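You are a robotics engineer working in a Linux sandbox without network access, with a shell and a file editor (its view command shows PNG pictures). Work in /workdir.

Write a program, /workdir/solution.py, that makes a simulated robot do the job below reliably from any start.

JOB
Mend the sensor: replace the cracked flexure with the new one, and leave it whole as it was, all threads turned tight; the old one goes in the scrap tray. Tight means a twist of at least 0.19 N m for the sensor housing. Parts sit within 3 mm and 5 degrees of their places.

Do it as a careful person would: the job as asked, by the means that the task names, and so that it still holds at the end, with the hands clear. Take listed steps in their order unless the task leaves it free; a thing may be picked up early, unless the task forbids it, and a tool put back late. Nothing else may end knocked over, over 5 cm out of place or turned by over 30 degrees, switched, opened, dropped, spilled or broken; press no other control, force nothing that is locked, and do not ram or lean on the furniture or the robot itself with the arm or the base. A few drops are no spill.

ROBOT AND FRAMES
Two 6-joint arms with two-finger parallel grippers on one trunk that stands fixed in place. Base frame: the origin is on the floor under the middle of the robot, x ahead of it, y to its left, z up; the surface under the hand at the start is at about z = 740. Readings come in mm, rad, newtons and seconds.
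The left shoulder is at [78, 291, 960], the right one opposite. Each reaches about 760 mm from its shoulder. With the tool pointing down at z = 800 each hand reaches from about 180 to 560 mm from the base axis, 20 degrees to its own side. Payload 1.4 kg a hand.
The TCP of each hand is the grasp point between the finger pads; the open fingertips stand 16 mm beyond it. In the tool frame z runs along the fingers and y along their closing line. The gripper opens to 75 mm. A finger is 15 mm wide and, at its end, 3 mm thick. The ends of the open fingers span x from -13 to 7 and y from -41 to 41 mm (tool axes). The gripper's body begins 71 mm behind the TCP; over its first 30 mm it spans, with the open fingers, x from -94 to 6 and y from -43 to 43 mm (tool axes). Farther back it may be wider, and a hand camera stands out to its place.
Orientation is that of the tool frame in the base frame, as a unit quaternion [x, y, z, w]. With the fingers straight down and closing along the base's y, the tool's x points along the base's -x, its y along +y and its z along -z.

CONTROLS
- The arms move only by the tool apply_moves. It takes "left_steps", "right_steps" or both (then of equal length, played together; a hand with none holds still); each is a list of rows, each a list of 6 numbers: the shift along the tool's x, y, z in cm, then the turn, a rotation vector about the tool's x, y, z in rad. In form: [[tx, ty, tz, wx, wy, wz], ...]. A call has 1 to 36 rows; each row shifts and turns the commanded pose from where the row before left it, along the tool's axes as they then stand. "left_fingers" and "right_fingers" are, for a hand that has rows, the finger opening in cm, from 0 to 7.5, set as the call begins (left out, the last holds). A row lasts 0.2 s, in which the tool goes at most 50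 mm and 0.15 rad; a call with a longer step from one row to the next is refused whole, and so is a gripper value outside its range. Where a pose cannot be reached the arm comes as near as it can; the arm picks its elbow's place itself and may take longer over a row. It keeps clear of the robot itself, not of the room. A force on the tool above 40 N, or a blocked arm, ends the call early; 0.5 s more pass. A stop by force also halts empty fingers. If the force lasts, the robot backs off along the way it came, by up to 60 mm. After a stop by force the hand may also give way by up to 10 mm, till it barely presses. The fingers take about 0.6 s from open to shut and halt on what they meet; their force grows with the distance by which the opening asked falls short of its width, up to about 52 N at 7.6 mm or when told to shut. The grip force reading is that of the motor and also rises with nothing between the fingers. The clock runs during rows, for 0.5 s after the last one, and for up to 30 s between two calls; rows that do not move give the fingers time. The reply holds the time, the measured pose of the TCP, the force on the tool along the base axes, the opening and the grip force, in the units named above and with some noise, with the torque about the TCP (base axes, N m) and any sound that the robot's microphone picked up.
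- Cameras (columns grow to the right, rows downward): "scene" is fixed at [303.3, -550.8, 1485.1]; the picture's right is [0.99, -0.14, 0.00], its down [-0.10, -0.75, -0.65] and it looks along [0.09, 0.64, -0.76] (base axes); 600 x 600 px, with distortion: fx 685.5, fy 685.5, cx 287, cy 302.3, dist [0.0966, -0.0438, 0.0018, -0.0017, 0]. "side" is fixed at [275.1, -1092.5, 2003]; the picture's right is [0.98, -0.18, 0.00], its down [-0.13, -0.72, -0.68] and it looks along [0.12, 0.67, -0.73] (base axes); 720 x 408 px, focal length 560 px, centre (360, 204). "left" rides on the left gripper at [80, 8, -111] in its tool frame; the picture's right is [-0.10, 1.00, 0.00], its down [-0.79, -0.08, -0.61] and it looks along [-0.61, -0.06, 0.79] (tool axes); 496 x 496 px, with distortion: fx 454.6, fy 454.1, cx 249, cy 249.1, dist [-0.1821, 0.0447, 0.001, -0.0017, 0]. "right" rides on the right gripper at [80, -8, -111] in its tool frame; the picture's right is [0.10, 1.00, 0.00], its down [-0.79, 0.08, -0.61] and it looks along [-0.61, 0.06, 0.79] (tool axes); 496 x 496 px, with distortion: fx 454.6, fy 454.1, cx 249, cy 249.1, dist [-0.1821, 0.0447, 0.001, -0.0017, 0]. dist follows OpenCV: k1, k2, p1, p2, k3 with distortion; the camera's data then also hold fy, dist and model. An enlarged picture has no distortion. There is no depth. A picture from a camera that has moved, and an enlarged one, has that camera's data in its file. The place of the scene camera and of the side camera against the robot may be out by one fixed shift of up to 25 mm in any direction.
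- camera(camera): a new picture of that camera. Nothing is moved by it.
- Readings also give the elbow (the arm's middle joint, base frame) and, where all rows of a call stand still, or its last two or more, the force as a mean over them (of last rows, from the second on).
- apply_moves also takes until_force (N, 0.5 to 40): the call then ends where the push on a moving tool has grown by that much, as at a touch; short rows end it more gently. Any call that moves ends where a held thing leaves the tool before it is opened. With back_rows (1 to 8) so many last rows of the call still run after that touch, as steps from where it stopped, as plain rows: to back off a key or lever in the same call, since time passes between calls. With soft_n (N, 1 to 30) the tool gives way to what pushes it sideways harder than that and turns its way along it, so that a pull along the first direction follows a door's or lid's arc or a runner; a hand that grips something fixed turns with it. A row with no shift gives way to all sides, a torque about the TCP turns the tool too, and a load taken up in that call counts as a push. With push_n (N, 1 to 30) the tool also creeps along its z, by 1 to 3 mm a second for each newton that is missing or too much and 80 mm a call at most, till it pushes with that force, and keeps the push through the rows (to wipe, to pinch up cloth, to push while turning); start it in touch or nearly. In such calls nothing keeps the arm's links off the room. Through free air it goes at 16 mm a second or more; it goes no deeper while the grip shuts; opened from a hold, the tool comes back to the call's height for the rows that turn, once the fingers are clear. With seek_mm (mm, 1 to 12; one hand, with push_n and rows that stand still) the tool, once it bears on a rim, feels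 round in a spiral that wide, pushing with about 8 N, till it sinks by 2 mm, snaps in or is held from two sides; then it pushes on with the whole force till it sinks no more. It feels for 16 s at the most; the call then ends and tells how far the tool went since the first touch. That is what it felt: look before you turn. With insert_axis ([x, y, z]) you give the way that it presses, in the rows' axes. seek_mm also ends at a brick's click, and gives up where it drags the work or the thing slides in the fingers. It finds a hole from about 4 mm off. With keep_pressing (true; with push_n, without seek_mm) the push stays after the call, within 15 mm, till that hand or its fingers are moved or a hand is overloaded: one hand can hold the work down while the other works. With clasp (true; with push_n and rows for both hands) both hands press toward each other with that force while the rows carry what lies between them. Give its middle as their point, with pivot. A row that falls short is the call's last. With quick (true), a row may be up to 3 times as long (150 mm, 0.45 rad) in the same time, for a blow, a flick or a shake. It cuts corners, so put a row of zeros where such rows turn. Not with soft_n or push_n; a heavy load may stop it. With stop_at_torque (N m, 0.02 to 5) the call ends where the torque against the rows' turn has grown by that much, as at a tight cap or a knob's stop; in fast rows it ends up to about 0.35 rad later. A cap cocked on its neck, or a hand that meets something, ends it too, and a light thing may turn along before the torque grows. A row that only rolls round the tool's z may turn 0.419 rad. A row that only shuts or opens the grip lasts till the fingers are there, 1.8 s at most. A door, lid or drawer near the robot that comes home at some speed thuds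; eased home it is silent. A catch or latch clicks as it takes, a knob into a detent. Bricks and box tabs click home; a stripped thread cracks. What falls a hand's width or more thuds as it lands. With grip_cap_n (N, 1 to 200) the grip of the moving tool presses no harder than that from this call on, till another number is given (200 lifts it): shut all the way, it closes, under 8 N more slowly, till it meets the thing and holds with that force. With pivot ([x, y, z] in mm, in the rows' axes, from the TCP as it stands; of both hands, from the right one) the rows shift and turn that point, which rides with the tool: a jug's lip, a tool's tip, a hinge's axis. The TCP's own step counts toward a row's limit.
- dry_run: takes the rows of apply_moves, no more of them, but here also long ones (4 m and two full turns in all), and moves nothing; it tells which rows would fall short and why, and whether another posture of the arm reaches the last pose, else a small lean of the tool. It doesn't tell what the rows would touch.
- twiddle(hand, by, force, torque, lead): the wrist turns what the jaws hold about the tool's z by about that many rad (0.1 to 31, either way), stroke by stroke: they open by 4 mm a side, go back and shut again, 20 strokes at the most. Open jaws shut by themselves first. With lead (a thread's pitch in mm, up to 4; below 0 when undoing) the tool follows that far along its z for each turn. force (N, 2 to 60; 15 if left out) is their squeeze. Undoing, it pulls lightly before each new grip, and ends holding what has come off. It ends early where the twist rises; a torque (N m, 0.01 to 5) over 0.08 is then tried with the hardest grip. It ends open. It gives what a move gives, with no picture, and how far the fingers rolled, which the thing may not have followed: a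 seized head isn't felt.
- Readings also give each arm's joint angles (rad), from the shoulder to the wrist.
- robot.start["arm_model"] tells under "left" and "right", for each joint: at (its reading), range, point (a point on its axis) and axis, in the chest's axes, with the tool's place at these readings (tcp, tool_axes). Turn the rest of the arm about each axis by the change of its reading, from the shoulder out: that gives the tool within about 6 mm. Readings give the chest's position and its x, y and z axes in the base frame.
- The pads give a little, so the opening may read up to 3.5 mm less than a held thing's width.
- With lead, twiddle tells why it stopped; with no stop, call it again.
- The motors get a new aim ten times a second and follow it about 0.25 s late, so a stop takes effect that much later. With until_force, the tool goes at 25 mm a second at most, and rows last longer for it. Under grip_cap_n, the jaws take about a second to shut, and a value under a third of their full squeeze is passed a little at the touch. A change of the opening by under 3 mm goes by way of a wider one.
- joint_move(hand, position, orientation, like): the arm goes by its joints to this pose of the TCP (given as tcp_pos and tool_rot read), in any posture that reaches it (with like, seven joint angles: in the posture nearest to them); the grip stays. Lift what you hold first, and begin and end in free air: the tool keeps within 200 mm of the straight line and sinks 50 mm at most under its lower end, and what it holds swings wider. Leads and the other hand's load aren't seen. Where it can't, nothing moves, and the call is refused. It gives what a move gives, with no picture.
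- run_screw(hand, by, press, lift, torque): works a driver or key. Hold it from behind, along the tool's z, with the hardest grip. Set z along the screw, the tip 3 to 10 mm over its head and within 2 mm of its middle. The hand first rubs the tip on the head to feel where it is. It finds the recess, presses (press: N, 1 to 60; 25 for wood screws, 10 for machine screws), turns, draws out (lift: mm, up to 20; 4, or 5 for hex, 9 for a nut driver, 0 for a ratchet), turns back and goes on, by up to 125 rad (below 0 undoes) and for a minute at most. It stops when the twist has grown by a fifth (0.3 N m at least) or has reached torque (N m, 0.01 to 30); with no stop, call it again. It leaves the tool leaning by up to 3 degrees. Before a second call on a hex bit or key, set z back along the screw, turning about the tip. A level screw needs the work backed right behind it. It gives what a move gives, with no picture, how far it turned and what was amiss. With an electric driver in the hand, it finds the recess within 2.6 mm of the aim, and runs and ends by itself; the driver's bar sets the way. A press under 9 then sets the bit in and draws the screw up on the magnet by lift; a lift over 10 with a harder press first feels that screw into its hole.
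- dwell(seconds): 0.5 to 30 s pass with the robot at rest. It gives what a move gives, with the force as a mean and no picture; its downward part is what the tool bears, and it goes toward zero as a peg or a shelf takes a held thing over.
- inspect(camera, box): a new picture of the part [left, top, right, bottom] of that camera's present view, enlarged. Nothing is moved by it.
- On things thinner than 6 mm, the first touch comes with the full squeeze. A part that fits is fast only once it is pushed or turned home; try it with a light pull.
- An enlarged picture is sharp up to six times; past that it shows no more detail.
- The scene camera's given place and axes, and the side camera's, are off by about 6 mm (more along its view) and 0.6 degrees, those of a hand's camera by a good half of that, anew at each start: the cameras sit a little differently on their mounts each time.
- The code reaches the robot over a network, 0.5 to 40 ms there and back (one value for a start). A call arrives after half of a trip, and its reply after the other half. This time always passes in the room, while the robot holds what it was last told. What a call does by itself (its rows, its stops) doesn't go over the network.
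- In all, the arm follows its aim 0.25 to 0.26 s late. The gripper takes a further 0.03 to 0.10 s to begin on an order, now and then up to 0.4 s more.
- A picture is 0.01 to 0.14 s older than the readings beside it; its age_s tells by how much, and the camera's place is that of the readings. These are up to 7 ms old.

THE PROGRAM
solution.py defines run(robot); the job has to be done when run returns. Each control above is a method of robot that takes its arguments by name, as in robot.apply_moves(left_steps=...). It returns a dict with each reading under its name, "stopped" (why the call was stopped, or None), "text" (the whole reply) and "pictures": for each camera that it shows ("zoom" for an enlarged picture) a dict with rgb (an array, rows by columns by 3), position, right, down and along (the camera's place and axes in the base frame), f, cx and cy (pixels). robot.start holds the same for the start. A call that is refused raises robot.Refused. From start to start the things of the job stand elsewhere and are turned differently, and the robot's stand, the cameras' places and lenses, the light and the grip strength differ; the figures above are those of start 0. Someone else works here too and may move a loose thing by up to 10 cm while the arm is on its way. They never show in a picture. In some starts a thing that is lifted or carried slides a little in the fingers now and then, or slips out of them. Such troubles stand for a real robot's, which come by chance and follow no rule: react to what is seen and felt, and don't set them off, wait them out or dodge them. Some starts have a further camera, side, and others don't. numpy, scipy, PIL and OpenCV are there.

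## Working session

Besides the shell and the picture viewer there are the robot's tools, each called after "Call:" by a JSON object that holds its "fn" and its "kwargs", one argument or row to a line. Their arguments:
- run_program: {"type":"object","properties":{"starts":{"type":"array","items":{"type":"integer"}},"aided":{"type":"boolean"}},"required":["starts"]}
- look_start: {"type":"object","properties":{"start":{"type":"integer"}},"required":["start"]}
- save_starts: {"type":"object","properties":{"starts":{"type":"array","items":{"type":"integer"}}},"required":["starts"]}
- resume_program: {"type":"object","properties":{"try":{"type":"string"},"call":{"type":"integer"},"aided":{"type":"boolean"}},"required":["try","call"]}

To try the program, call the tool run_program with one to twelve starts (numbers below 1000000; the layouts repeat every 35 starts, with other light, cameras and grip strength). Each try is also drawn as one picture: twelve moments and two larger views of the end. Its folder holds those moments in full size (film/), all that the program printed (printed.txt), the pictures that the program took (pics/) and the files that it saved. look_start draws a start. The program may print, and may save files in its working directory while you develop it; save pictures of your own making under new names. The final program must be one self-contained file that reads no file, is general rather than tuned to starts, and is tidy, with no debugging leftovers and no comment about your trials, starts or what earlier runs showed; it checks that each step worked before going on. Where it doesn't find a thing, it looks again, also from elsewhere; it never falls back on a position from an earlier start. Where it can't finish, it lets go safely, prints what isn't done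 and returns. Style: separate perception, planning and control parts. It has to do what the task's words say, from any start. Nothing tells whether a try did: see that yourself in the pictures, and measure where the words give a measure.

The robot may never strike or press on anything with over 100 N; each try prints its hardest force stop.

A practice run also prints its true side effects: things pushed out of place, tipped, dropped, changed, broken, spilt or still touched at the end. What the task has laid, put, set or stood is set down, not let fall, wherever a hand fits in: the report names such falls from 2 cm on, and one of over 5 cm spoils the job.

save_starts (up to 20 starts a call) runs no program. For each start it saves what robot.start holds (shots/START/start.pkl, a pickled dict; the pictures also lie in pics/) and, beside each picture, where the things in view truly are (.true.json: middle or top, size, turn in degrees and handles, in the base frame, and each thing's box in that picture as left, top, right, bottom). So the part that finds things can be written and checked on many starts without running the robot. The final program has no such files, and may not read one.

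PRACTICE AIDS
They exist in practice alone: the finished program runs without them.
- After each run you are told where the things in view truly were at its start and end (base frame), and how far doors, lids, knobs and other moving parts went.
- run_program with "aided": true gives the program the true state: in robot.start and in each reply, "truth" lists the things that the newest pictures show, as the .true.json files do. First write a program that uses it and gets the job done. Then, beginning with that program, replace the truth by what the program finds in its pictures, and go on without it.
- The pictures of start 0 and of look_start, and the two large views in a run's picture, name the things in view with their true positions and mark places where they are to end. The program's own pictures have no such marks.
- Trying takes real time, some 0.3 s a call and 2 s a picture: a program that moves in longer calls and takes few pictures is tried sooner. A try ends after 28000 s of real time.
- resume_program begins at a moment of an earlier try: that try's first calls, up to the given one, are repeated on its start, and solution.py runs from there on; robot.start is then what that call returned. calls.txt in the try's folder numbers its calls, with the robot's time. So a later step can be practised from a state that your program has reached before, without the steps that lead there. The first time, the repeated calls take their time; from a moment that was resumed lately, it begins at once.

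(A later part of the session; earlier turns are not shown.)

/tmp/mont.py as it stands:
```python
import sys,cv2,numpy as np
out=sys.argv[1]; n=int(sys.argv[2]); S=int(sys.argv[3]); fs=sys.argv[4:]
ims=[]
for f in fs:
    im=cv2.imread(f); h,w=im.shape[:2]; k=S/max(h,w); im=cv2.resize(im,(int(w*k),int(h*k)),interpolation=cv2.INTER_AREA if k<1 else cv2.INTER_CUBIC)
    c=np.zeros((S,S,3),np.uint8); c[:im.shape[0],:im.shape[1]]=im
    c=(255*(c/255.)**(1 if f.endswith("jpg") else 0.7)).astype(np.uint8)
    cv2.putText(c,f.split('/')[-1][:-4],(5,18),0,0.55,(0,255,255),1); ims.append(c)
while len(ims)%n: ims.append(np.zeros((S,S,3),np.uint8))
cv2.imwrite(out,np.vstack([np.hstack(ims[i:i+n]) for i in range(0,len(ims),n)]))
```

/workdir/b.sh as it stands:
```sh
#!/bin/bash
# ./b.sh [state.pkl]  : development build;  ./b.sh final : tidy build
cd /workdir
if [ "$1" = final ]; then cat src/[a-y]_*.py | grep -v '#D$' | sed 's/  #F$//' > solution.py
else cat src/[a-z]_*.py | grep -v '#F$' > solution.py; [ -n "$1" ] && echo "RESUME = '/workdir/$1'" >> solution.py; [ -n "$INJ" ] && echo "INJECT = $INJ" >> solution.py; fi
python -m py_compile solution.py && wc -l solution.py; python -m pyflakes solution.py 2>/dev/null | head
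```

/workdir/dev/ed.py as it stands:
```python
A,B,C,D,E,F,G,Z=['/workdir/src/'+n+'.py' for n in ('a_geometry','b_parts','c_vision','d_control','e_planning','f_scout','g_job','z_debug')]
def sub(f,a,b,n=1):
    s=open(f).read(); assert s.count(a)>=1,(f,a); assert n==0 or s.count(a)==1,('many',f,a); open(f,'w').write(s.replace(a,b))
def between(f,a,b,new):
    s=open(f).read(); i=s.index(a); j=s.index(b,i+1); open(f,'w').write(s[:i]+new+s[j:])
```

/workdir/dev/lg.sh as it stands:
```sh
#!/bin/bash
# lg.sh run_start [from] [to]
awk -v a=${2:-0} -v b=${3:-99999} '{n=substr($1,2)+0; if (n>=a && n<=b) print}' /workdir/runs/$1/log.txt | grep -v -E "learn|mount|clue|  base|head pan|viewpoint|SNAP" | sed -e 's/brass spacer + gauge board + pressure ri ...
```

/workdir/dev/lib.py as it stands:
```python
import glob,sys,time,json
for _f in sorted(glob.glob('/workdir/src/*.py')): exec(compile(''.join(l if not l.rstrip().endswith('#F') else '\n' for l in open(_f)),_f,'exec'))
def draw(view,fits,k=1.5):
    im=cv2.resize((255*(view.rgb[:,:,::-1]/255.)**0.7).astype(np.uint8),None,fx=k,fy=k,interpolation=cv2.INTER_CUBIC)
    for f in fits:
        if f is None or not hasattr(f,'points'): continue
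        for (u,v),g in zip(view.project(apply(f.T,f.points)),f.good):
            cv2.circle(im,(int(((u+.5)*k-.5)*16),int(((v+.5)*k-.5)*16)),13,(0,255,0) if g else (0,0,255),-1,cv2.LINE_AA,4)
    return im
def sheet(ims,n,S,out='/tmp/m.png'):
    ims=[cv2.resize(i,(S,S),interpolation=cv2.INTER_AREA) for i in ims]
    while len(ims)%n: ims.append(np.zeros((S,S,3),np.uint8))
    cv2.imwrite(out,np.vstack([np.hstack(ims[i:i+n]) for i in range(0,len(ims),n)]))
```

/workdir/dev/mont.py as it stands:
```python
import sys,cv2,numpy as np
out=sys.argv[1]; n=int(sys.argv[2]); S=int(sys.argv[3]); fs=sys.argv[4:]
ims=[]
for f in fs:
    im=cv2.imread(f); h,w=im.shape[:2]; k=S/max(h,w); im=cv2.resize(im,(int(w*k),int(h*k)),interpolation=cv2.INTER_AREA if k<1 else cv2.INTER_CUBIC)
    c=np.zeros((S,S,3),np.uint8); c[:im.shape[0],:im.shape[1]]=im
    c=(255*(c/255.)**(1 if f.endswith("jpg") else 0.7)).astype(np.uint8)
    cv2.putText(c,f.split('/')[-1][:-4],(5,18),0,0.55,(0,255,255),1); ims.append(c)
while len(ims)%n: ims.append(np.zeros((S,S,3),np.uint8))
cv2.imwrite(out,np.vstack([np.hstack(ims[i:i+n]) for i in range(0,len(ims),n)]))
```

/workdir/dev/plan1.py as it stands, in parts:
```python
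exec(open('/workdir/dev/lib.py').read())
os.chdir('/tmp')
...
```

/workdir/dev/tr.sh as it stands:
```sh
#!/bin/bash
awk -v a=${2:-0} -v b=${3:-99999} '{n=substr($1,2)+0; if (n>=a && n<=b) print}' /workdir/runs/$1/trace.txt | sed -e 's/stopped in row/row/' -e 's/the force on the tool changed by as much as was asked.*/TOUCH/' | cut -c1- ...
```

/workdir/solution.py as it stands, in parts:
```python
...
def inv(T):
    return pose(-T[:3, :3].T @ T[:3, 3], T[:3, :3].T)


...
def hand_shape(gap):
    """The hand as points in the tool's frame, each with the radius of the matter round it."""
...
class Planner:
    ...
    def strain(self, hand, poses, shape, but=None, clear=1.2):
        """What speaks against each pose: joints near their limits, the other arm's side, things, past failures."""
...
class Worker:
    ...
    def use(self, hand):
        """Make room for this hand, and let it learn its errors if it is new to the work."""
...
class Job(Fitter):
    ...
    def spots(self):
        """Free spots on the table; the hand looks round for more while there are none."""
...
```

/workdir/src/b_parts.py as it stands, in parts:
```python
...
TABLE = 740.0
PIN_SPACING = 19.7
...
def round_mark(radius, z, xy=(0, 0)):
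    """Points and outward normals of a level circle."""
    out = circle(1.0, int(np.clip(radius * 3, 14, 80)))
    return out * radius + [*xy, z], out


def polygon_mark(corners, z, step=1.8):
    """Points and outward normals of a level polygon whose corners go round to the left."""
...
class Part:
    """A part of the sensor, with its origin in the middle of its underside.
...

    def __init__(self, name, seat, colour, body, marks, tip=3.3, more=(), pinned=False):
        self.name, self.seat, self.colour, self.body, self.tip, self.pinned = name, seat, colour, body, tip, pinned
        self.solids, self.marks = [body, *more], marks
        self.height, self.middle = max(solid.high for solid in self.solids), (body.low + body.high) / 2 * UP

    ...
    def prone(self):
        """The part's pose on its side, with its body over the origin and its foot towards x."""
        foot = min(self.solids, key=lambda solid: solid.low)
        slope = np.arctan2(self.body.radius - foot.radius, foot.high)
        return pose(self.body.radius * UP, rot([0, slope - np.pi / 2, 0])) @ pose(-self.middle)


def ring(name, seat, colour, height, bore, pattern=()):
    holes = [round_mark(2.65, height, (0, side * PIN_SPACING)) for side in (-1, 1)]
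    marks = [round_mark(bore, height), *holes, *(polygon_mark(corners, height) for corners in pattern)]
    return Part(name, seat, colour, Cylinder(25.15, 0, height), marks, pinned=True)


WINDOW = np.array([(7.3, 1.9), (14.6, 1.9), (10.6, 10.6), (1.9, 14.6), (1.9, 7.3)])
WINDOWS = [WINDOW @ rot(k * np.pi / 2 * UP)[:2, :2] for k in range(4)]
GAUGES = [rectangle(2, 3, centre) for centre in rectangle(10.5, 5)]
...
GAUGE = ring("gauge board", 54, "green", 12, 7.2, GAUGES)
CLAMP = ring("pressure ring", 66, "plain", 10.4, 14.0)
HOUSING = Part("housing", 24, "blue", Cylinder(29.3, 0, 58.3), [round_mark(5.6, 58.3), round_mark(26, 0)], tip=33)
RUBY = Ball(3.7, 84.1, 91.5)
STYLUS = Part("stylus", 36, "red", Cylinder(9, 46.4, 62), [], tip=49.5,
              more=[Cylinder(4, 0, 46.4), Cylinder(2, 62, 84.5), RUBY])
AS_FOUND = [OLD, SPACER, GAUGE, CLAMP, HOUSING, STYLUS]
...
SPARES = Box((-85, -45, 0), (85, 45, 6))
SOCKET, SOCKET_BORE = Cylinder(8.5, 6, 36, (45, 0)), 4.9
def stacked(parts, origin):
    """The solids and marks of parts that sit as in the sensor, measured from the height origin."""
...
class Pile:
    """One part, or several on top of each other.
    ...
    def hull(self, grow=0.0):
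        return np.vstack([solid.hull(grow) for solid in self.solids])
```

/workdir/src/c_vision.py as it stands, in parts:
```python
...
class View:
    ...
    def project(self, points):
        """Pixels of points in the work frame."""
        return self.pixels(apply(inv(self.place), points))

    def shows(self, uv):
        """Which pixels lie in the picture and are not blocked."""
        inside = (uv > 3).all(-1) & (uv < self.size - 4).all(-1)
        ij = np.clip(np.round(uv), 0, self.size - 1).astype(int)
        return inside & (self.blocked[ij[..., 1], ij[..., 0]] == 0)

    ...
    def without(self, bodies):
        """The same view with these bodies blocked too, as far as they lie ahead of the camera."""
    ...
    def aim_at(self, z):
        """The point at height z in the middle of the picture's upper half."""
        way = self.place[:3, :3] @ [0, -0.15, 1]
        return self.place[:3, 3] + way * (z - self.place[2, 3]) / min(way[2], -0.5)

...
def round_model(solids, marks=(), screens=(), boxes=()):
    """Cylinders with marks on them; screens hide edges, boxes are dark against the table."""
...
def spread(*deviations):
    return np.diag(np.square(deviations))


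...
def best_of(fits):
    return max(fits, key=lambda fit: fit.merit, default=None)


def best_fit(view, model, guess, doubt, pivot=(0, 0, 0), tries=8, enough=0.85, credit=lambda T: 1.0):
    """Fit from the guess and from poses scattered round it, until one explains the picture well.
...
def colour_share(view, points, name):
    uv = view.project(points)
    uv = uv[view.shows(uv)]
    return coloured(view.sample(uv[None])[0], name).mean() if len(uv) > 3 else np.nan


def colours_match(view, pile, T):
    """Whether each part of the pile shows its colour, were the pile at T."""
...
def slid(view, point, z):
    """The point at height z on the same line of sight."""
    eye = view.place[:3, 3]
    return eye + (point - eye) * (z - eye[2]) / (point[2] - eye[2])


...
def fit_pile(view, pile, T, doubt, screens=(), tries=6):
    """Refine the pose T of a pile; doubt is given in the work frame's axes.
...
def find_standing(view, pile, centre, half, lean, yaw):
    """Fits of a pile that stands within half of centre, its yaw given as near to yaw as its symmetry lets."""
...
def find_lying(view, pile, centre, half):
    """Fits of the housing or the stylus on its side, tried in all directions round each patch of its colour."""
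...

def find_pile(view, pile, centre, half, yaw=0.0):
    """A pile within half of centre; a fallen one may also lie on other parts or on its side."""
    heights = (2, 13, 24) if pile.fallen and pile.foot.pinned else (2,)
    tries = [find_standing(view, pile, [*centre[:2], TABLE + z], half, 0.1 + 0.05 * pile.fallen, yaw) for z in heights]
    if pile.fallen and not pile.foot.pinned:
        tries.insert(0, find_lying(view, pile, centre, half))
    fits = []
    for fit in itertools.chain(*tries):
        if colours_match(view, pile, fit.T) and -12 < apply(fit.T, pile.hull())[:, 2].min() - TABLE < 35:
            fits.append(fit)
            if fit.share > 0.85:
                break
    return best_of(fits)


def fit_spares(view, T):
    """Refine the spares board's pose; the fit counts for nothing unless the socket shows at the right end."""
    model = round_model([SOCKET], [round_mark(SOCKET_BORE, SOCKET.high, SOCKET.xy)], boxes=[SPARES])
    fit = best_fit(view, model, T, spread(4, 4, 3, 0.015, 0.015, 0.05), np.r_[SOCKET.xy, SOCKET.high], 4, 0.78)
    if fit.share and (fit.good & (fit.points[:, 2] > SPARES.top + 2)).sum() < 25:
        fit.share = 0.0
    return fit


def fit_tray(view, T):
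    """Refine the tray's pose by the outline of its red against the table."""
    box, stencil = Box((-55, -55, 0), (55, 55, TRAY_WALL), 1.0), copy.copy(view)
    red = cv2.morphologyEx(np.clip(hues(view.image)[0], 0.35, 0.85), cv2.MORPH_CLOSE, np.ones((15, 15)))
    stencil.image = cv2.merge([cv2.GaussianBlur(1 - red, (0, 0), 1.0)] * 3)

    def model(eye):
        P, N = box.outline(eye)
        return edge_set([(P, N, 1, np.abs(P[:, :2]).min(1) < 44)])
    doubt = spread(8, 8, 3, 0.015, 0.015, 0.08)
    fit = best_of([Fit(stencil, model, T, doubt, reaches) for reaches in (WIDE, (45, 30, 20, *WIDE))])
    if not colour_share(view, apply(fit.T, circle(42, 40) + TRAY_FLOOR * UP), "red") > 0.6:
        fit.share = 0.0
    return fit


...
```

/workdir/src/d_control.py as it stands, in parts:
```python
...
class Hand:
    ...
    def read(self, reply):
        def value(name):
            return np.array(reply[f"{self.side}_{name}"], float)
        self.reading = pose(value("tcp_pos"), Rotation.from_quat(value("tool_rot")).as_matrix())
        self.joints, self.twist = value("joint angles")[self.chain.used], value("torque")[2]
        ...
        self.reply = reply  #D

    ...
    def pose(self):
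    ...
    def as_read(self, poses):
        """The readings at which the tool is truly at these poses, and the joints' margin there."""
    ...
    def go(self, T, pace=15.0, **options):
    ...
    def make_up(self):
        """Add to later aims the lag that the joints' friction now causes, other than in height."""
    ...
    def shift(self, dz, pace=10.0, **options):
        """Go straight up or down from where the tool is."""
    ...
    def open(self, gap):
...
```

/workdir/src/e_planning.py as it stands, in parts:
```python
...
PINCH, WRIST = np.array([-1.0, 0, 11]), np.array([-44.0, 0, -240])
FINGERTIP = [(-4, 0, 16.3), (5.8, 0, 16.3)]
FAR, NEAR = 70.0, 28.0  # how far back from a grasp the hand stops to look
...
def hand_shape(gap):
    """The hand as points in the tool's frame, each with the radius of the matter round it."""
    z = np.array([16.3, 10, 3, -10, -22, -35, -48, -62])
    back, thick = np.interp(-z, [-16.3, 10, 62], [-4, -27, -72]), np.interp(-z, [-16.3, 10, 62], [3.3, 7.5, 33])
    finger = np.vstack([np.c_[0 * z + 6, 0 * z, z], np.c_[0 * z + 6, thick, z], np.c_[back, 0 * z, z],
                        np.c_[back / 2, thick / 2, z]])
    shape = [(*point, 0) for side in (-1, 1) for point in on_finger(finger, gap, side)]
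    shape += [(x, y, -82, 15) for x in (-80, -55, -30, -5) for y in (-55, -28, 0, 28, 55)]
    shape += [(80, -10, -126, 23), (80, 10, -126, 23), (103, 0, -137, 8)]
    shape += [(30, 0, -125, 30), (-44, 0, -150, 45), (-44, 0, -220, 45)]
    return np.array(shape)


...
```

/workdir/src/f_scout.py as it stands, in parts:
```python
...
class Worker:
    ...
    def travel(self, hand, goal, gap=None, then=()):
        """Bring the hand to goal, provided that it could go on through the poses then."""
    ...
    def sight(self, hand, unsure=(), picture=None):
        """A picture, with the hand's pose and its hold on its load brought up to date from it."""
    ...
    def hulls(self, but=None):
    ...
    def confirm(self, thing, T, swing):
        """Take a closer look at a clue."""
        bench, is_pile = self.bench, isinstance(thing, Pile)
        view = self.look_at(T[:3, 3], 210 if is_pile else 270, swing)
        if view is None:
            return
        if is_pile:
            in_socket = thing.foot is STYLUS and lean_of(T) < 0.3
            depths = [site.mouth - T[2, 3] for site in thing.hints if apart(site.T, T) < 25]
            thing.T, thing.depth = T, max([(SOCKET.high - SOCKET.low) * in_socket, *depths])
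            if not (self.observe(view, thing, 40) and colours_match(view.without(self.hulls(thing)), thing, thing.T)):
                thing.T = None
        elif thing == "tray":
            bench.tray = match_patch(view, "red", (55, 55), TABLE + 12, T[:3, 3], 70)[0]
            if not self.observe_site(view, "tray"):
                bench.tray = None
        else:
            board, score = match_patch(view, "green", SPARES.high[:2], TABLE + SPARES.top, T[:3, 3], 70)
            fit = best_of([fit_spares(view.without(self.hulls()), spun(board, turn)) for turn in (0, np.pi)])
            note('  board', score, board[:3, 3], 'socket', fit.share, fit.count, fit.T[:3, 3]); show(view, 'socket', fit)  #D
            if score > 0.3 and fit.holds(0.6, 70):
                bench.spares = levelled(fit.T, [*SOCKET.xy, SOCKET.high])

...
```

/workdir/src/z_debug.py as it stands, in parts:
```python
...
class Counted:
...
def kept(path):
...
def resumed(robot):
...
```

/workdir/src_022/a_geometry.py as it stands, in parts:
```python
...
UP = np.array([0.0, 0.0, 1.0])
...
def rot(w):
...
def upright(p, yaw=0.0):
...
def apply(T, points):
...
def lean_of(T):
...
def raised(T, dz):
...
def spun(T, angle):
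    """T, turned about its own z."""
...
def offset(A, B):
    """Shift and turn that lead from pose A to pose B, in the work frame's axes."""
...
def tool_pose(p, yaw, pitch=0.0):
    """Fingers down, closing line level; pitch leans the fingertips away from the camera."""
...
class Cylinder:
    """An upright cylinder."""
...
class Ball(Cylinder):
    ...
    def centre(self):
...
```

```bash
cd /workdir; W=240 dev/lg.sh 023_start53 | grep -E "STEP|TROUBLE|INJECT" | cut -c1-260 | head -34
```

```text
[0] === STEP ['OLD', 'S', 'G', 'C', 'housing', 'stylus'] [('NEW', None)] [None, None]
[20] === STEP ['OLD', 'S', 'G', 'C', 'housing', 'stylus'] [('NEW', ([247.1, -69.6, 740.1]))] [None, None]
[30] === STEP ['OLD', 'S', 'G', 'C', 'housing'] [('NEW', ([247.1, -69.6, 740.1]))] [None, 'stylus']
[35] !!! TROUBLE the spares is not where it was
[38] === STEP ['OLD', 'S', 'G', 'C', 'housing'] [('NEW', ([247.1, -69.6, 740.1]))] [None, 'stylus']
[44] === STEP ['OLD', 'S', 'G', 'C', 'housing'] [('NEW', ([247.1, -69.6, 740.1]))] [None, 'stylus']
[45] INJECT stylus [ 342.32 -259.05 877.02]
[48] !!! TROUBLE injected drop
[53] === STEP ['OLD', 'S', 'G', 'C', 'housing'] [('NEW', ([247.1, -69.6, 740.1])), ('stylus', None)] [None, None]
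[65] === STEP ['OLD', 'S', 'G', 'C', 'housing'] [('NEW', ([247.1, -69.6, 740.1])), ('stylus', ([485.5, 191.9, 740.4]))] [None, None]
[118] === STEP ['OLD', 'S', 'G', 'C'] [('NEW', ([247.1, -69.6, 740.1])), ('stylus', ([485.5, 191.9, 740.4]))] [None, 'housing']
[126] === STEP ['OLD', 'S', 'G', 'C'] [('NEW', ([247.1, -69.6, 740.1])), ('stylus', ([485.5, 191.9, 740.4])), ('housing', ([256.5, 28.1, 740.7]))] [None, None]
[137] === STEP ['OLD'] [('NEW', ([247.1, -69.6, 740.1])), ('stylus', ([485.5, 191.9, 740.4])), ('housing', ([256.5, 28.1, 740.7]))] [None, 'STACK']
[138] INJECT S [327.7 55.29 823.33]
[141] !!! TROUBLE injected drop
[146] === STEP ['OLD'] [('NEW', ([247.1, -69.6, 740.1])), ('stylus', ([485.5, 191.9, 740.4])), ('housing', ([256.5, 28.1, 740.7])), ('C', None), ('G', None), ('S', None)] [None, None]
[155] === STEP ['OLD'] [('NEW', ([247.1, -69.6, 740.1])), ('stylus', ([485.5, 191.9, 740.4])), ('housing', ([256.5, 28.1, 740.7])), ('C', ([323.5, 78. , 761.9])), ('G', ([331.1, 63.4, 746.7])), ('S', None)] [None, None]
[167] === STEP ['OLD'] [('NEW', ([247.1, -69.6, 740.1])), ('stylus', ([485.5, 191.9, 740.4])), ('housing', ([256.5, 28.1, 740.7])), ('G', ([331.1, 63.4, 746.7])), ('S', None)] [None, 'C']
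[175] === STEP ['OLD'] [('NEW', ([247.1, -69.6, 740.1])), ('stylus', ([485.5, 191.9, 740.4])), ('housing', ([256.5, 28.1, 740.7])), ('G', ([331.1, 63.4, 746.7])), ('S', None), ('C', ([ 501.3, -194.1, 740.1]))] [None, None]
[186] === STEP ['OLD'] [('NEW', ([247.1, -69.6, 740.1])), ('stylus', ([485.5, 191.9, 740.4])), ('housing', ([256.5, 28.1, 740.7])), ('S', None), ('C', ([ 501.3, -194.1, 740.1]))] [None, 'G']
[194] === STEP ['OLD'] [('NEW', ([247.1, -69.6, 740.1])), ('stylus', ([485.5, 191.9, 740.4])), ('housing', ([256.5, 28.1, 740.7])), ('S', None), ('C', ([ 501.3, -194.1, 740.1])), ('G', ([ 485.8, -103.8, 736.8]))] [None, None]
[296] !!! TROUBLE not found: S
[296] === STEP ['OLD'] [('NEW', ([247.1, -69.6, 740.1])), ('stylus', ([485.5, 191.9, 740.4])), ('housing', ([256.5, 28.1, 740.7])), ('S', None), ('C', ([ 501.3, -194.1, 740.1])), ('G', ([ 485.8, -103.8, 736.8]))] [None, None]
[323] === STEP ['OLD'] [('NEW', ([247.1, -69.6, 740.1])), ('stylus', ([485.5, 191.9, 740.4])), ('housing', ([256.5, 28.1, 740.7])), ('S', ([379.6, -12.7, 775.3])), ('C', ([ 501.3, -194.1, 740.1])), ('G', ([ 485.8, -103.8, 736.8]))] [None, N
[334] === STEP ['OLD'] [('NEW', ([247.1, -69.6, 740.1])), ('stylus', ([485.5, 191.9, 740.4])), ('housing', ([256.5, 28.1, 740.7])), ('C', ([ 501.3, -194.1, 740.1])), ('G', ([ 485.8, -103.8, 736.8]))] [None, 'S']
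[344] === STEP ['OLD'] [('NEW', ([247.1, -69.6, 740.1])), ('stylus', ([485.5, 191.9, 740.4])), ('housing', ([256.5, 28.1, 740.7])), ('C', ([ 501.3, -194.1, 740.1])), ('G', ([ 485.8, -103.8, 736.8])), ('S', ([285.1, 137.4, 744.6]))] [None, N
[370] !!! TROUBLE the fingers shut to 43 mm, not on the OLD
[370] === STEP ['OLD'] [('NEW', ([247.1, -69.6, 740.1])), ('stylus', ([485.5, 191.9, 740.4])), ('housing', ([256.5, 28.1, 740.7])), ('C', ([ 501.3, -194.1, 740.1])), ('G', ([ 485.8, -103.8, 736.8])), ('S', ([285.1, 137.4, 744.6]))] [None, N
[379] !!! TROUBLE the fingers shut to 43 mm, not on the OLD
[379] === STEP ['OLD'] [('NEW', ([247.1, -69.6, 740.1])), ('stylus', ([485.5, 191.9, 740.4])), ('housing', ([256.5, 28.1, 740.7])), ('C', ([ 501.3, -194.1, 740.1])), ('G', ([ 485.8, -103.8, 736.8])), ('S', ([285.1, 137.4, 744.6]))] [None, N
[391] !!! TROUBLE the fingers shut to 43 mm, not on the OLD
[391] === STEP ['OLD'] [('NEW', ([247.1, -69.6, 740.1])), ('stylus', ([485.5, 191.9, 740.4])), ('housing', ([256.5, 28.1, 740.7])), ('C', ([ 501.3, -194.1, 740.1])), ('G', ([ 485.8, -103.8, 736.8])), ('S', ([285.1, 137.4, 744.6]))] [None, N
[401] !!! TROUBLE the fingers shut to 43 mm, not on the OLD
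[401] === STEP ['OLD'] [('NEW', ([247.1, -69.6, 740.1])), ('stylus', ([485.5, 191.9, 740.4])), ('housing', ([256.5, 28.1, 740.7])), ('C', ([ 501.3, -194.1, 740.1])), ('G', ([ 485.8, -103.8, 736.8])), ('S', ([285.1, 137.4, 744.6]))] [None, N
```

```bash
cd /workdir; d=runs/023_start41/dbg; python dev/mont.py /tmp/m.png 3 560 $d/0136_055_held.jpg $d/0144_060_observe.jpg $d/0158_077_observe.jpg $d/0160_079_observe.jpg $d/0164_080_held.jpg $d/0167_082_held.jpg; dev/tr.sh 023_start41 159 172
```

```text
[159 293s] r n=7 l_force=12 p=[353.4  71.7 772.7] lag=[ 0.6  3.5  2.7  0.4 -0.   0.5] yaw=29 F=[-5.3, -4.7, 0.9] T=[0.01, 0.01, 0.05] gap=65.9  
[161 294s] r n=2  p=[351.7  71.4 769.2] lag=[0.1 3.7 2.5 0.6 0.4 0.6] yaw=29 F=[0.8, 0.5, 2.5] T=[-0.02, 0.07, 0.02] gap=65.9  
[162 297s] r n=5 p_cap_n=25 fingers=0 p=[352.2  72.1 768.8] lag=[ 0.6  4.4  2.1  0.7 -0.   0.6] yaw=29 F=[3.8, 3.7, 1.8] T=[0.01, 0.1, 0.03] gap=49.3  
[163 298s] r n=5 l_force=15 p=[350.7  70.2 780.4] lag=[-0.9  2.5 -3.4  0.3  0.2  0.6] yaw=29 F=[0.8, 0.2, -3.8] T=[0.02, 0.04, 0.03] gap=49.3  
[166 304s] r n=20  p=[ 523.3 -109.8  789.3] lag=[ 1.2  4.8 -0.3  0.3 -0.4 -0.1] yaw=30 F=[-2.7, -1.7, -0.2] T=[-0.03, 0.01, -0.04] gap=49.3  
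[168 305s] r n=4  p=[ 523.9 -112.3  771. ] lag=[ 0.2  5.2 -1.   0.1 -0.1  0.4] yaw=30 F=[-9.4, -4.1, -0.9] T=[0.03, -0.06, -0.03] gap=49.3  
[169 306s] r n=10 l_force=8 p=[ 524.  -112.6  769.5] lag=[ 0.5  4.8 21.5  0.3 -0.2  0.4] yaw=30 F=[-4.9, 0.3, -1.1] T=[0.02, -0.01, -0.02] gap=49.3 row 3 (right hand): TOUCH
[170 308s] r n=9 l_force=10 p=[ 524.2 -112.8  769.3] lag=[ 0.7  4.6 21.4  0.2  0.   0.4] yaw=30 F=[4.7, 2.7, 1.8] T=[-0.02, -0.03, 0.01] gap=49.3 row 4 (right hand): TOUCH
[171 309s] r n=9 l_force=13 p=[ 524.1 -112.1  769.4] lag=[ 0.5  5.3 21.5  0.2  0.   0.4] yaw=30 F=[5.7, 3.1, 2.6] T=[-0.07, 0.01, 0.02] gap=49.3 row 3 (right hand): TOUCH
[172 310s] r n=4  p=[ 524.4 -112.6  776. ] lag=[ 0.7  4.9 -3.7  0.   0.2  0.4] yaw=30 F=[-0.7, 1.0, -3.3] T=[0.06, -0.04, -0.04] gap=49.3  
```

View /tmp/m.png

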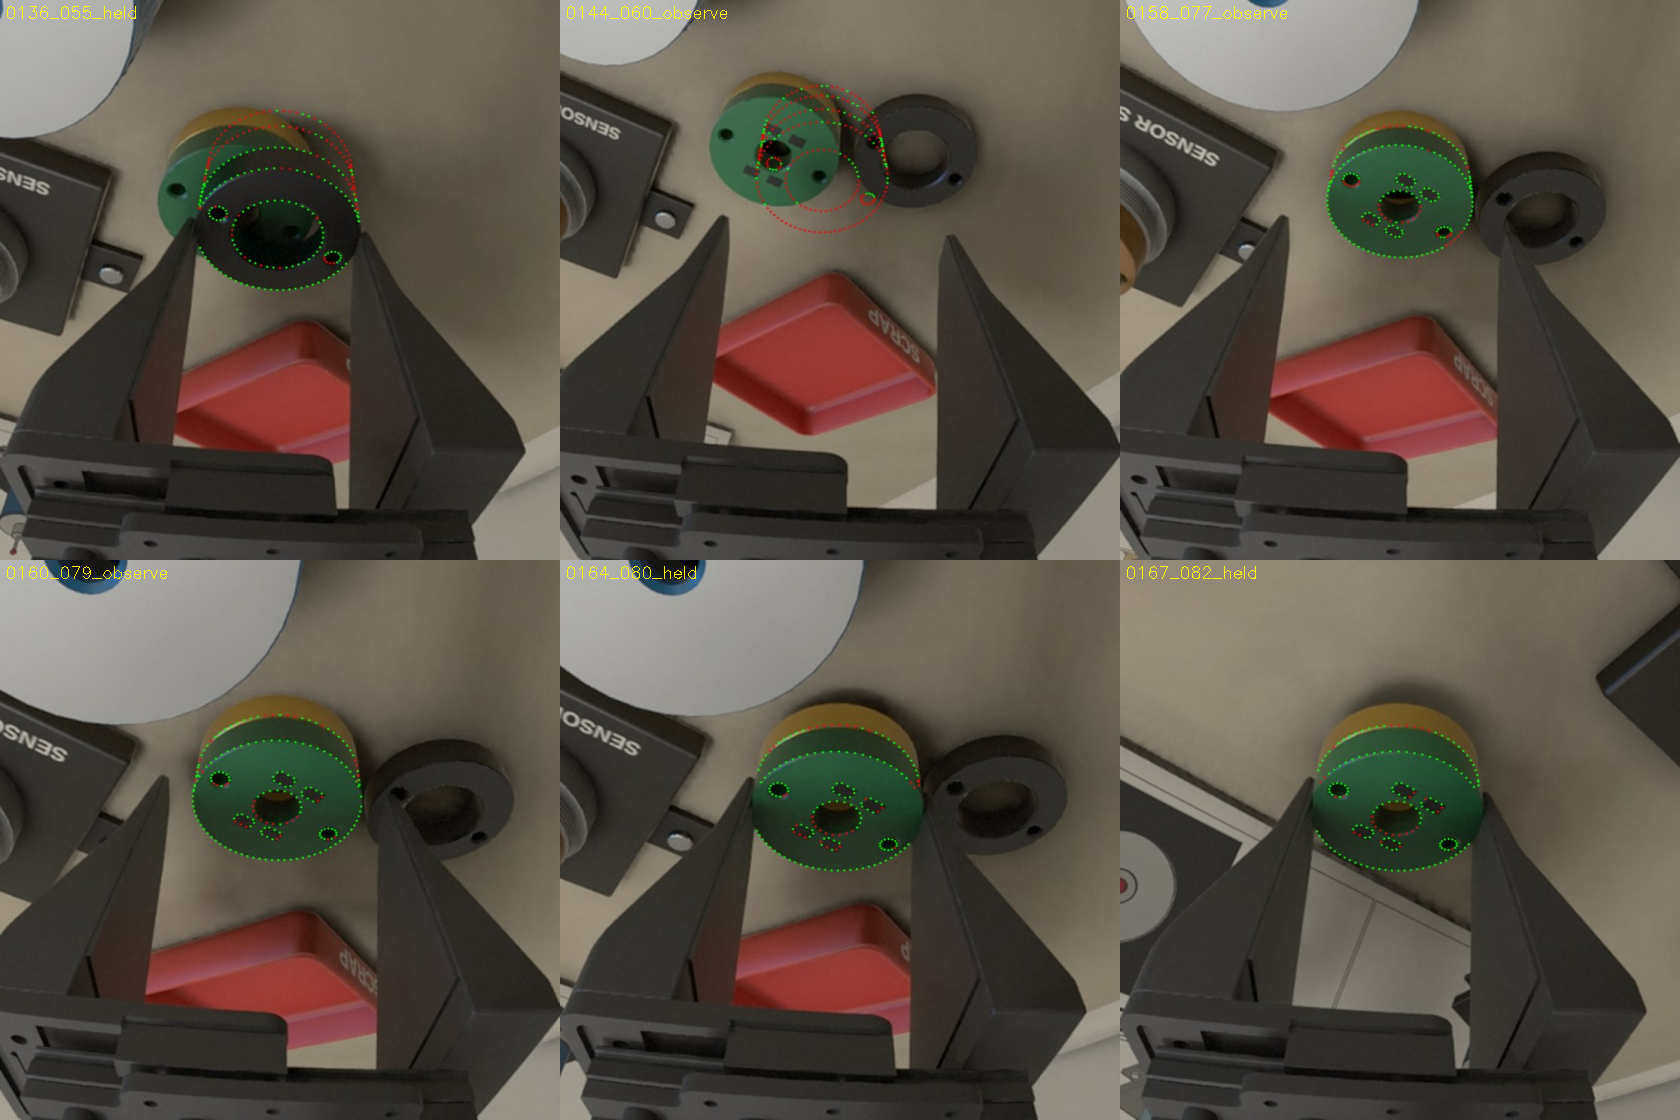

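```bash
cd /workdir; ls runs/023_start54/states | sort -n | tr '\n' ' '; cat > dev/x_touch.py <<'EOF'

def run(robot):
    robot = Counted(robot); job = resumed(robot); hand = job.busy; bench = job.bench
    for pitch in (0.0, 0.2, 0.35, -0.2):
        for gap in (75, 50):
            # fingertips on the base plate's corner region, closing line along the plate's side
            best = None
            for k in range(4):
                B = spun(bench.base, k * np.pi / 2)
                T = B @ tool_pose((-41, 0, 0), 0, pitch)
                T = raised(T, TABLE + 11.8 - apply(T, FINGERTIP)[:, 2].min())
                m = hand.as_read(np.array([T]))[1][0]
                if best is None or m > best[0]: best = (m, T)
            T = best[1]
            if pitch < 0 or True:
                T = pose([bench.base[0, 3] - 110, bench.base[1, 3], 0]) @ tool_pose((0, 0, 0), 0.3, pitch)
                T = raised(T, TABLE - apply(T, FINGERTIP)[:, 2].min())
            job.travel(hand, raised(T, 25), gap); job.sight(hand); hand.make_up()
            hand.go(raised(T, 8), 4); job.sight(hand)
            t = hand.go(raised(T, -12), 2, until_force=8)
            a = apply(hand.pose, FINGERTIP)[:, 2].min() - TABLE
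            job.sight(hand)
            b = apply(hand.pose, FINGERTIP)[:, 2].min() - TABLE
            print(hand.side, pitch, gap, t, 'tip over table before/after look', round(a, 2), round(b, 2), 'lag', offset(hand.reading, hand.aim)[:3].round(1))
            hand.shift(25)
EOF
grep -E "STEP" runs/023_start54/log.txt | head -3 | cut -c1-250;  grep -m2 "find base" runs/023_start54/log.txt
```

```text
0.pkl 26.pkl 37.pkl 48.pkl 103.pkl 111.pkl 124.pkl 133.pkl 145.pkl 156.pkl 164.pkl 167.pkl 173.pkl 188.pkl 196.pkl 202.pkl 214.pkl 222.pkl 225.pkl 252.pkl 260.pkl 271.pkl 284.pkl 297.pkl 311.pkl 320.pkl 333.pkl 345.pkl 358.pkl 371.pkl 382.pkl 391.pkl 448.pkl 460.pkl 469.pkl 475.pkl 487.pkl 498.pkl [0 0s 13] === STEP ['cracked flexure', 'brass spacer', 'gauge board', 'pressure ring', 'housing', 'stylus'] [('new flexure', None)] [None, None]
[26 51s 113] === STEP ['cracked flexure', 'brass spacer', 'gauge board', 'pressure ring', 'housing', 'stylus'] [('new flexure', ([ 178.7, -122.4,  742. ]))] [None, None]
[37 68s 148] === STEP ['cracked flexure', 'brass spacer', 'gauge board', 'pressure ring', 'housing'] [('new flexure', ([ 178.7, -122.4,  742. ]))] ['stylus', None]
[0 0s 4] find base left ((0.8928571428571429), 450, ([359.73,  94.38, 728.1 ]))
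[0 0s 10] find base right ((0.24634146341463414), 101, ([ 425.29, -232.15,  755.18]))
```

```bash
cd /workdir; cat > dev/x_touch.py <<'EOF'

def run(robot):
    robot = Counted(robot); job = resumed(robot); bench = job.bench
    spot = job.spots()[0].T[:3, 3]; print(spot)
    for hand in job.hands:
      job.use(hand)
      yaw = np.arctan2(*(spot - bench.base[:3, 3])[1::-1])
      for pitch in (0.0, 0.2, 0.35):
        for gap in (50,):
            cands = []
            for dy in np.arange(-9, 9) * 0.35:
                T = tool_pose(spot, dy, pitch)
                T = raised(T, TABLE - apply(T, FINGERTIP)[:, 2].min())
                view = T @ hand.mount
                q = apply(inv(view), bench.base[:3, 3]); off = np.hypot(q[0] / q[2], q[1] / q[2] + 0.2) if q[2] > 0 else 9
                cands.append((job.planner.strain(hand, np.array([raised(T, 3)]), hand_shape(gap))[0] + 3 * off, dy, T))
            c, dy, T = min(cands, key=lambda c: c[0])
            job.travel(hand, raised(T, 25), gap); job.sight(hand); hand.make_up()
            hand.go(raised(T, 8), 4); n = hand.sightings; job.sight(hand)
            t = hand.go(raised(T, -12), 2, until_force=8)
            a = apply(hand.pose, FINGERTIP)[:, 2].min() - TABLE
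            job.sight(hand)
            b = apply(hand.pose, FINGERTIP)[:, 2].min() - TABLE
            print(hand.side, pitch, gap, round(c, 1), t, hand.sightings - n, 'tip over table before/after look', round(a, 2), round(b, 2), 'lag', offset(hand.reading, hand.aim)[:3].round(1))
            hand.shift(25)
EOF
./b.sh runs/023_start54/states/26.pkl; cat dev/x_touch.py >> solution.py
```

```text
2211 solution.py
```

Call:
{"fn": "resume_program", "kwargs": {
  "try": "023_start54",
  "call": 26,
  "aided": true
}}

```text
start 54: the program crashed; ended at 97 s after 38 calls; force stops 0; side effects: none; picture: runs/024_start54/film.png
truly, at the start (base frame, mm): new flexure middle [202.0, -129.0, 746.0], turned -53.0 degrees; stylus middle [375.0, 90.0, 821.0], turned -90.0 degrees; sensor housing middle [375.0, 90.0, 793.0], turned -90.0 degrees; scrap tray top [449.0, 272.0, 744.0], turned -127.0 degrees; long lens middle [465.0, -310.0, 774.0], turned -90.0 degrees; lens cap middle [385.0, -312.0, 752.0], turned -90.0 degrees; ring light middle [380.0, -232.0, 752.0], turned -90.0 degrees; spacer middle [310.0, -315.0, 761.0], turned -90.0 degrees; camera middle [465.0, -232.0, 766.0], turned -90.0 degrees; grey projector board middle [340.0, -270.0, 748.0], turned -90.0 degrees; diffuser ring middle [292.0, -232.0, 751.0], turned -90.0 degrees; knurled nut middle [255.0, -315.0, 754.0], turned -90.0 degrees; marker ball middle [200.0, -290.0, 761.0], turned -90.0 degrees; pattern projector middle [210.0, -225.0, 771.0], turned -90.0 degrees; face plate middle [470.0, -520.0, 760.0], turned -90.0 degrees; face plate rest middle [470.0, -520.0, 748.0], turned -90.0 degrees
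truly, at the end (base frame, mm): new flexure middle [202.0, -129.0, 746.0], turned -53.0 degrees; stylus middle [375.0, 90.0, 821.0], turned -90.0 degrees; sensor housing middle [375.0, 90.0, 793.0], turned -90.0 degrees; scrap tray top [449.0, 272.0, 744.0], turned -127.0 degrees; green spares board middle [335.0, -75.0, 758.0], turned -90.0 degrees; scrap tray middle [449.0, 272.0, 752.0], turned -127.0 degrees; ring light middle [380.0, -232.0, 752.0], turned -90.0 degrees; diffuser ring middle [292.0, -232.0, 751.0], turned -90.0 degrees; camera middle [465.0, -232.0, 766.0], turned -90.0 degrees; pattern projector middle [210.0, -225.0, 771.0], turned -90.0 degrees; grey projector board middle [340.0, -270.0, 748.0], turned -90.0 degrees; force sensor leaflet middle [660.0, 216.0, 873.0], turned -93.0 degrees; lens cap middle [385.0, -312.0, 752.0], turned -90.0 degrees; spacer middle [310.0, -315.0, 761.0], turned -90.0 degrees; long lens middle [465.0, -310.0, 774.0], turned -90.0 degrees; marker ball middle [200.0, -290.0, 761.0], turned -90.0 degrees
[314.73 224.38 740.  ]
left 0.0 50 1.8 True 0 tip over table before/after look 2.59 2.59 lag [ 0.6  0.7 -0.1]
left 0.2 50 1.4 True 1 tip over table before/after look 1.97 1.97 lag [ 0.1 -0.5 -0. ]
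left 0.35 50 1.2 True 2 tip over table before/after look 1.65 1.78 lag [ 0.3 -0.2  0.1]
Traceback (most recent call last):
  File "solution.py", line 2229, in run
    job.travel(hand, raised(T, 25), gap); job.sight(hand); hand.make_up()
    ~~~~~~~~~~^^^^^^^^^^^^^^^^^^^^^^^^^^
  File "solution.py", line 1449, in travel
    raise Moved(f"the {hand.side} hand has no way to where it should go")
<run_path>.Moved: the right hand has no way to where it should go
```

```bash
cd /workdir; grep SNAP runs/023_start53/log.txt | sed -n 3,6p | cut -c1-420; grep -E "clue brass|observe brass" runs/023_start53/log.txt | grep -v "0 None" | cut -c1-200 | head -40; ls runs/023_start53/film | head -20
```

```text
[53 82s 176] SNAP [('new flexure', [243.0, -64.0, 746.0], 0), ('stylus', [273.0, -262.0, 749.0], 90), ('sensor housing', [375.0, -10.0, 793.0], 0), ('gauge board', [375.0, -10.0, 800.0], 0)]
[142 267s 552] SNAP [('new flexure', [243.0, -64.0, 746.0], 0), ('stylus', [273.0, -262.0, 749.0], 90), ('sensor housing', [252.0, 32.0, 769.0], 0), ('gauge board', [325.0, 67.0, 756.0], 0), ('pressure ring', [309.0, 99.0, 759.0], 37), ('brass spacer', [324.0, 66.0, 745.0], 0), ('cracked flexure', [375.0, -10.0, 778.0], 0)]
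[146 271s 558] SNAP [('new flexure', [243.0, -64.0, 746.0], 0), ('stylus', [273.0, -262.0, 749.0], 90), ('sensor housing', [252.0, 32.0, 769.0], 0), ('gauge board', [327.0, 65.0, 756.0], 0), ('pressure ring', [321.0, 80.0, 767.0], 0), ('brass spacer', [324.0, 66.0, 745.0], 0), ('cracked flexure', [375.0, -10.0, 778.0], 0)]
[152 283s 598]   clue brass spacer 0.41 [325.59  57.29 758.83]
[218 392s 767]   clue brass spacer 0.45 [416.11 -21.48 739.3 ]
[221 398s 776]   clue brass spacer 0.42 [413.66 -32.08 763.63]
[221 398s 778]   observe brass spacer 0.54 103 [-11.31   6.63   7.64 -11.59   4.98 -38.49] TRUTH [407.0, -29.0, 775.0] yaw -94.0 tilt 54 mine [406.  -15.3 751.8] yaw 8 lean 15.4
[230 416s 803]   observe brass spacer 0.20 38 [ 3.94  1.38 -2.36 -1.17  4.3  -1.01] TRUTH [407.0, -29.0, 775.0] yaw -94.0 tilt 54 mine [328.9  58.4 761.4] yaw -87 lean 7.3
[254 453s 857]   clue brass spacer 0.49 [412.62 -26.21 761.3 ]
[257 458s 863]   clue brass spacer 0.55 [407.33 -16.13 744.25]
[257 458s 865]   observe brass spacer 0.56 109 [-27.61  -9.82   2.55 -20.83   4.    -3.19] TRUTH [407.0, -29.0, 775.0] yaw -94.0 tilt 54 mine [385.2 -35.9 768.9] yaw -22 lean 2.2
[272 483s 900]   clue brass spacer 0.62 [435.67 -30.47 747.62]
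[275 488s 909]   observe brass spacer 0.49 94 [-32.01  41.45   6.89   4.5   -7.97  28.66] TRUTH [407.0, -29.0, 775.0] yaw -94.0 tilt 54 mine [404.5  10.2 759.4] yaw -52 lean 13.6
[320 560s 1008]   clue brass spacer 0.52 [417.03 -21.06 738.11]
[323 564s 1016]   observe brass spacer 0.70 123 [-37.48   8.39  37.19  -6.79 -11.33  27.33] TRUTH [407.0, -29.0, 775.0] yaw -94.0 tilt 54 mine [379.5 -12.6 780.3] yaw 1 lean 1.3
[326 571s 1024]   observe brass spacer 0.85 164 [-0.63  0.26 -0.09  1.84  1.05  0.55] TRUTH [407.0, -29.0, 775.0] yaw -94.0 tilt 54 mine [379.  -12.5 780.2] yaw 1 lean 0.9
[328 574s 1028]   observe brass spacer 0.82 156 [-0.09 -0.27 -0.08  0.05  0.1  -0.08] TRUTH [407.0, -29.0, 775.0] yaw -94.0 tilt 54 mine [378.9 -12.7 780.1] yaw 1 lean 1.0
[330 576s 1032]   observe brass spacer 0.83 159 [ 0.32  0.31 -0.37  0.06 -0.45 -0.03] TRUTH [408.0, -28.0, 775.0] yaw -94.0 tilt 53 mine [379.2 -12.4 779.8] yaw 1 lean 0.7
[344 594s 1061]   observe brass spacer 0.74 142 [ 0.53 -0.05  1.02  0.44 -0.68 -0.64] TRUTH [457.0, -30.0, 745.0] yaw -85.0 tilt 0 mine [285.1 137.4 749.6] yaw 39 lean 0.4
00_0s.png
01_36s.png
02_68s.png
03_112s.png
04_156s.png
05_200s.png
06_267s.png
07_352s.png
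08_492s.png
09_576s.png
10_676s.png
11_786s.png
```

```bash
cd /workdir; cp -r src src_023; cat > /tmp/e.py <<'EOF'
exec(open('/workdir/dev/ed.py').read())
# fingertips
sub(E,'FINGERTIP = [(-4, 0, 16.3), (5.8, 0, 16.3)]','FINGERTIP = [(-4, 0, 18), (5.8, 0, 18)]')
sub(E,'z = np.array([16.3, 10, 3,','z = np.array([17.5, 10, 3,')
sub(B,'tip=3.3, more','tip=3.0, more')
sub(B,'round_mark(26, 0)], tip=33)','round_mark(26, 0)], tip=31.5)')
sub(B,'tip=49.5','tip=48')
# marks on both faces
between(B,'def ring(','WINDOW =','''def ring(name, seat, colour, height, bore, pattern=()):
    holes = [(bore, (0, 0)), (2.65, (0, -PIN_SPACING)), (2.65, (0, PIN_SPACING))]
    marks = [round_mark(radius, z, xy) for z in (0, height) for radius, xy in holes]
    marks += [polygon_mark(corners, height) for corners in pattern]
    return Part(name, seat, colour, Cylinder(25.15, 0, height), marks, pinned=True)


''')
sub(B,'''        return pose(self.body.radius * UP, rot([0, slope - np.pi / 2, 0])) @ pose(-self.middle)
''','''        return pose(self.body.radius * UP) @ self.tilted(slope - np.pi / 2)

    def tilted(self, angle):
        """The part's pose with its middle at the origin, turned about y."""
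        return pose(R=rot([0, angle, 0])) @ pose(-self.middle)

    def overturned(self, T):
        """The pose T with top and underside changed over."""
        return T @ pose(self.middle) @ self.tilted(np.pi)
''')
# socket veto
between(C,'def fit_spares','def fit_tray','''def fit_spares(view, T, strict=False):
    """Refine the spares board's pose. Its socket must fit if it is in view, and be in view if strict."""
    model = round_model([SOCKET], [round_mark(SOCKET_BORE, SOCKET.high, SOCKET.xy)], boxes=[SPARES])
    fit = best_fit(view, model, T, spread(4, 4, 3, 0.015, 0.015, 0.05), np.r_[SOCKET.xy, SOCKET.high], 4, 0.78)
    if fit.share:
        socket = fit.good[fit.points[:, 2] > SPARES.top + 2]
        fit.share *= socket.sum() >= (25 if strict else min(25, 0.4 * len(socket) - 6))
    return fit


''')
sub(F,'fit_spares(view.without(self.hulls()), spun(board, turn)) for turn','fit_spares(view.without(self.hulls()), spun(board, turn), True) for turn')
# leaning rings, overturned gauge board
between(C,'def find_pile','def fit_spares','''def find_leaning(view, pile, near):
    """Fits of a ring that leans on something or stands on its edge, tried in all directions round the point near."""
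    guesses = [upright(slid(view, near, TABLE + 10 + 20 * np.sin(lean)), yaw) @ pile.foot.tilted(lean)
               for lean in (0.45, 0.9, 1.4) for yaw in np.arange(8) * np.pi / 4]
    rough = [fit_pile(view, pile, T, spread(7, 7, 10, 0.2, 0.2, 0.2), tries=0) for T in guesses]
    for fit, turn in itertools.product(sorted(rough, key=lambda fit: -fit.merit)[:3], np.arange(6) * np.pi / 6):
        yield fit_pile(view, pile, spun(fit.T, turn), spread(3, 3, 5, 0.15, 0.15, 0.15), tries=0)


def right_way_up(view, pile, fit):
    """The fit of a fallen gauge board, turned over if the face in view bears no gauges."""
    gauges = np.array([[*corners.mean(0), GAUGE.height] for corners in GAUGES])
    if pile.foot is GAUGE and colour_share(view, apply(fit.T, gauges), "green") > 0.7:
        return fit_pile(view, pile, GAUGE.overturned(fit.T), spread(1, 1, 2, 0.03, 0.03, 0.03), tries=0)
    return fit


def find_pile(view, pile, centre, half, yaw=0.0):
    """A pile within half of centre; a fallen one may also lie on other parts, lean on them or lie on its side."""
    fits, fallen_ring = [], pile.fallen and pile.foot.pinned

    def candidates():
        if pile.fallen and not fallen_ring:
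            yield from find_lying(view, pile, centre, half)
        for z in (2, 13, 24) if fallen_ring else (2,):
            yield from find_standing(view, pile, [*centre[:2], TABLE + z], half, 0.1 + 0.05 * pile.fallen, yaw)
        if fallen_ring and fits and best_of(fits).share < 0.75:
            yield from find_leaning(view, pile, apply(best_of(fits).T, pile.foot.middle))

    for fit in candidates():
        if colours_match(view, pile, fit.T) and -12 < apply(fit.T, pile.hull())[:, 2].min() - TABLE < 35:
            fits.append(fit)
            if fit.share > 0.85:
                break
    return right_way_up(view, pile, best_of(fits)) if fits else None


''')
EOF
python /tmp/e.py; cat > dev/find1.py <<'EOF'
exec(open('/workdir/dev/lib.py').read())
run,part,lo,hi=sys.argv[1],globals()[sys.argv[2]],int(sys.argv[3]),int(sys.argv[4]); near=np.array([float(x) for x in sys.argv[5].split(',')]) if len(sys.argv)>5 else None
ims=[]
for f in sorted(glob.glob(f'/workdir/runs/{run}/views/*_sight.pkl')):
    n=int(f.split('/')[-1][:4])
    if not lo<=n<=hi: continue
    v,m=kept(f)
    if near is not None and not v.shows(v.project(near[None]))[0]: continue
    tower=[p for p in AS_FOUND if p.name in m['tower']]
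    v=v.without([apply(m['base'],s.hull(1)) for s in stacked(tower,0)[0]])
    t=time.time(); fit=find_pile(v,Pile([part],None,fallen=True),v.aim_at(TABLE),260)
    print(n,'%.1fs'%(time.time()-t),fit and (round(fit.share,2),fit.count,apply(fit.T,part.middle).round(0),round(np.degrees(lean_of(fit.T)))))
    im=draw(v,[fit]); cv2.putText(im,str(n),(5,25),0,.9,(0,255,255),2); ims.append(im)
sheet(ims[:12],4,420)
EOF
python dev/find1.py 023_start53 SPACER 200 323 410,-30,775
```

```text
206 0.7s None
212 1.0s None
218 1.0s None
221 4.0s (np.float64(0.86), 119, array([413., -33., 776.]), 53)
224 2.7s (np.float64(0.48), 91, array([ 225., -322.,  744.]), 27)
236 0.9s None
242 0.9s None
254 4.1s (np.float64(0.83), 119, array([412., -34., 778.]), 53)
257 3.3s (np.float64(0.63), 115, array([407., -32., 764.]), 81)
272 0.9s None
275 0.9s None
290 0.9s None
299 0.9s None
302 0.9s None
308 0.9s None
314 0.9s None
320 0.9s None
323 2.9s (np.float64(0.63), 107, array([396., -38., 764.]), 81)
```

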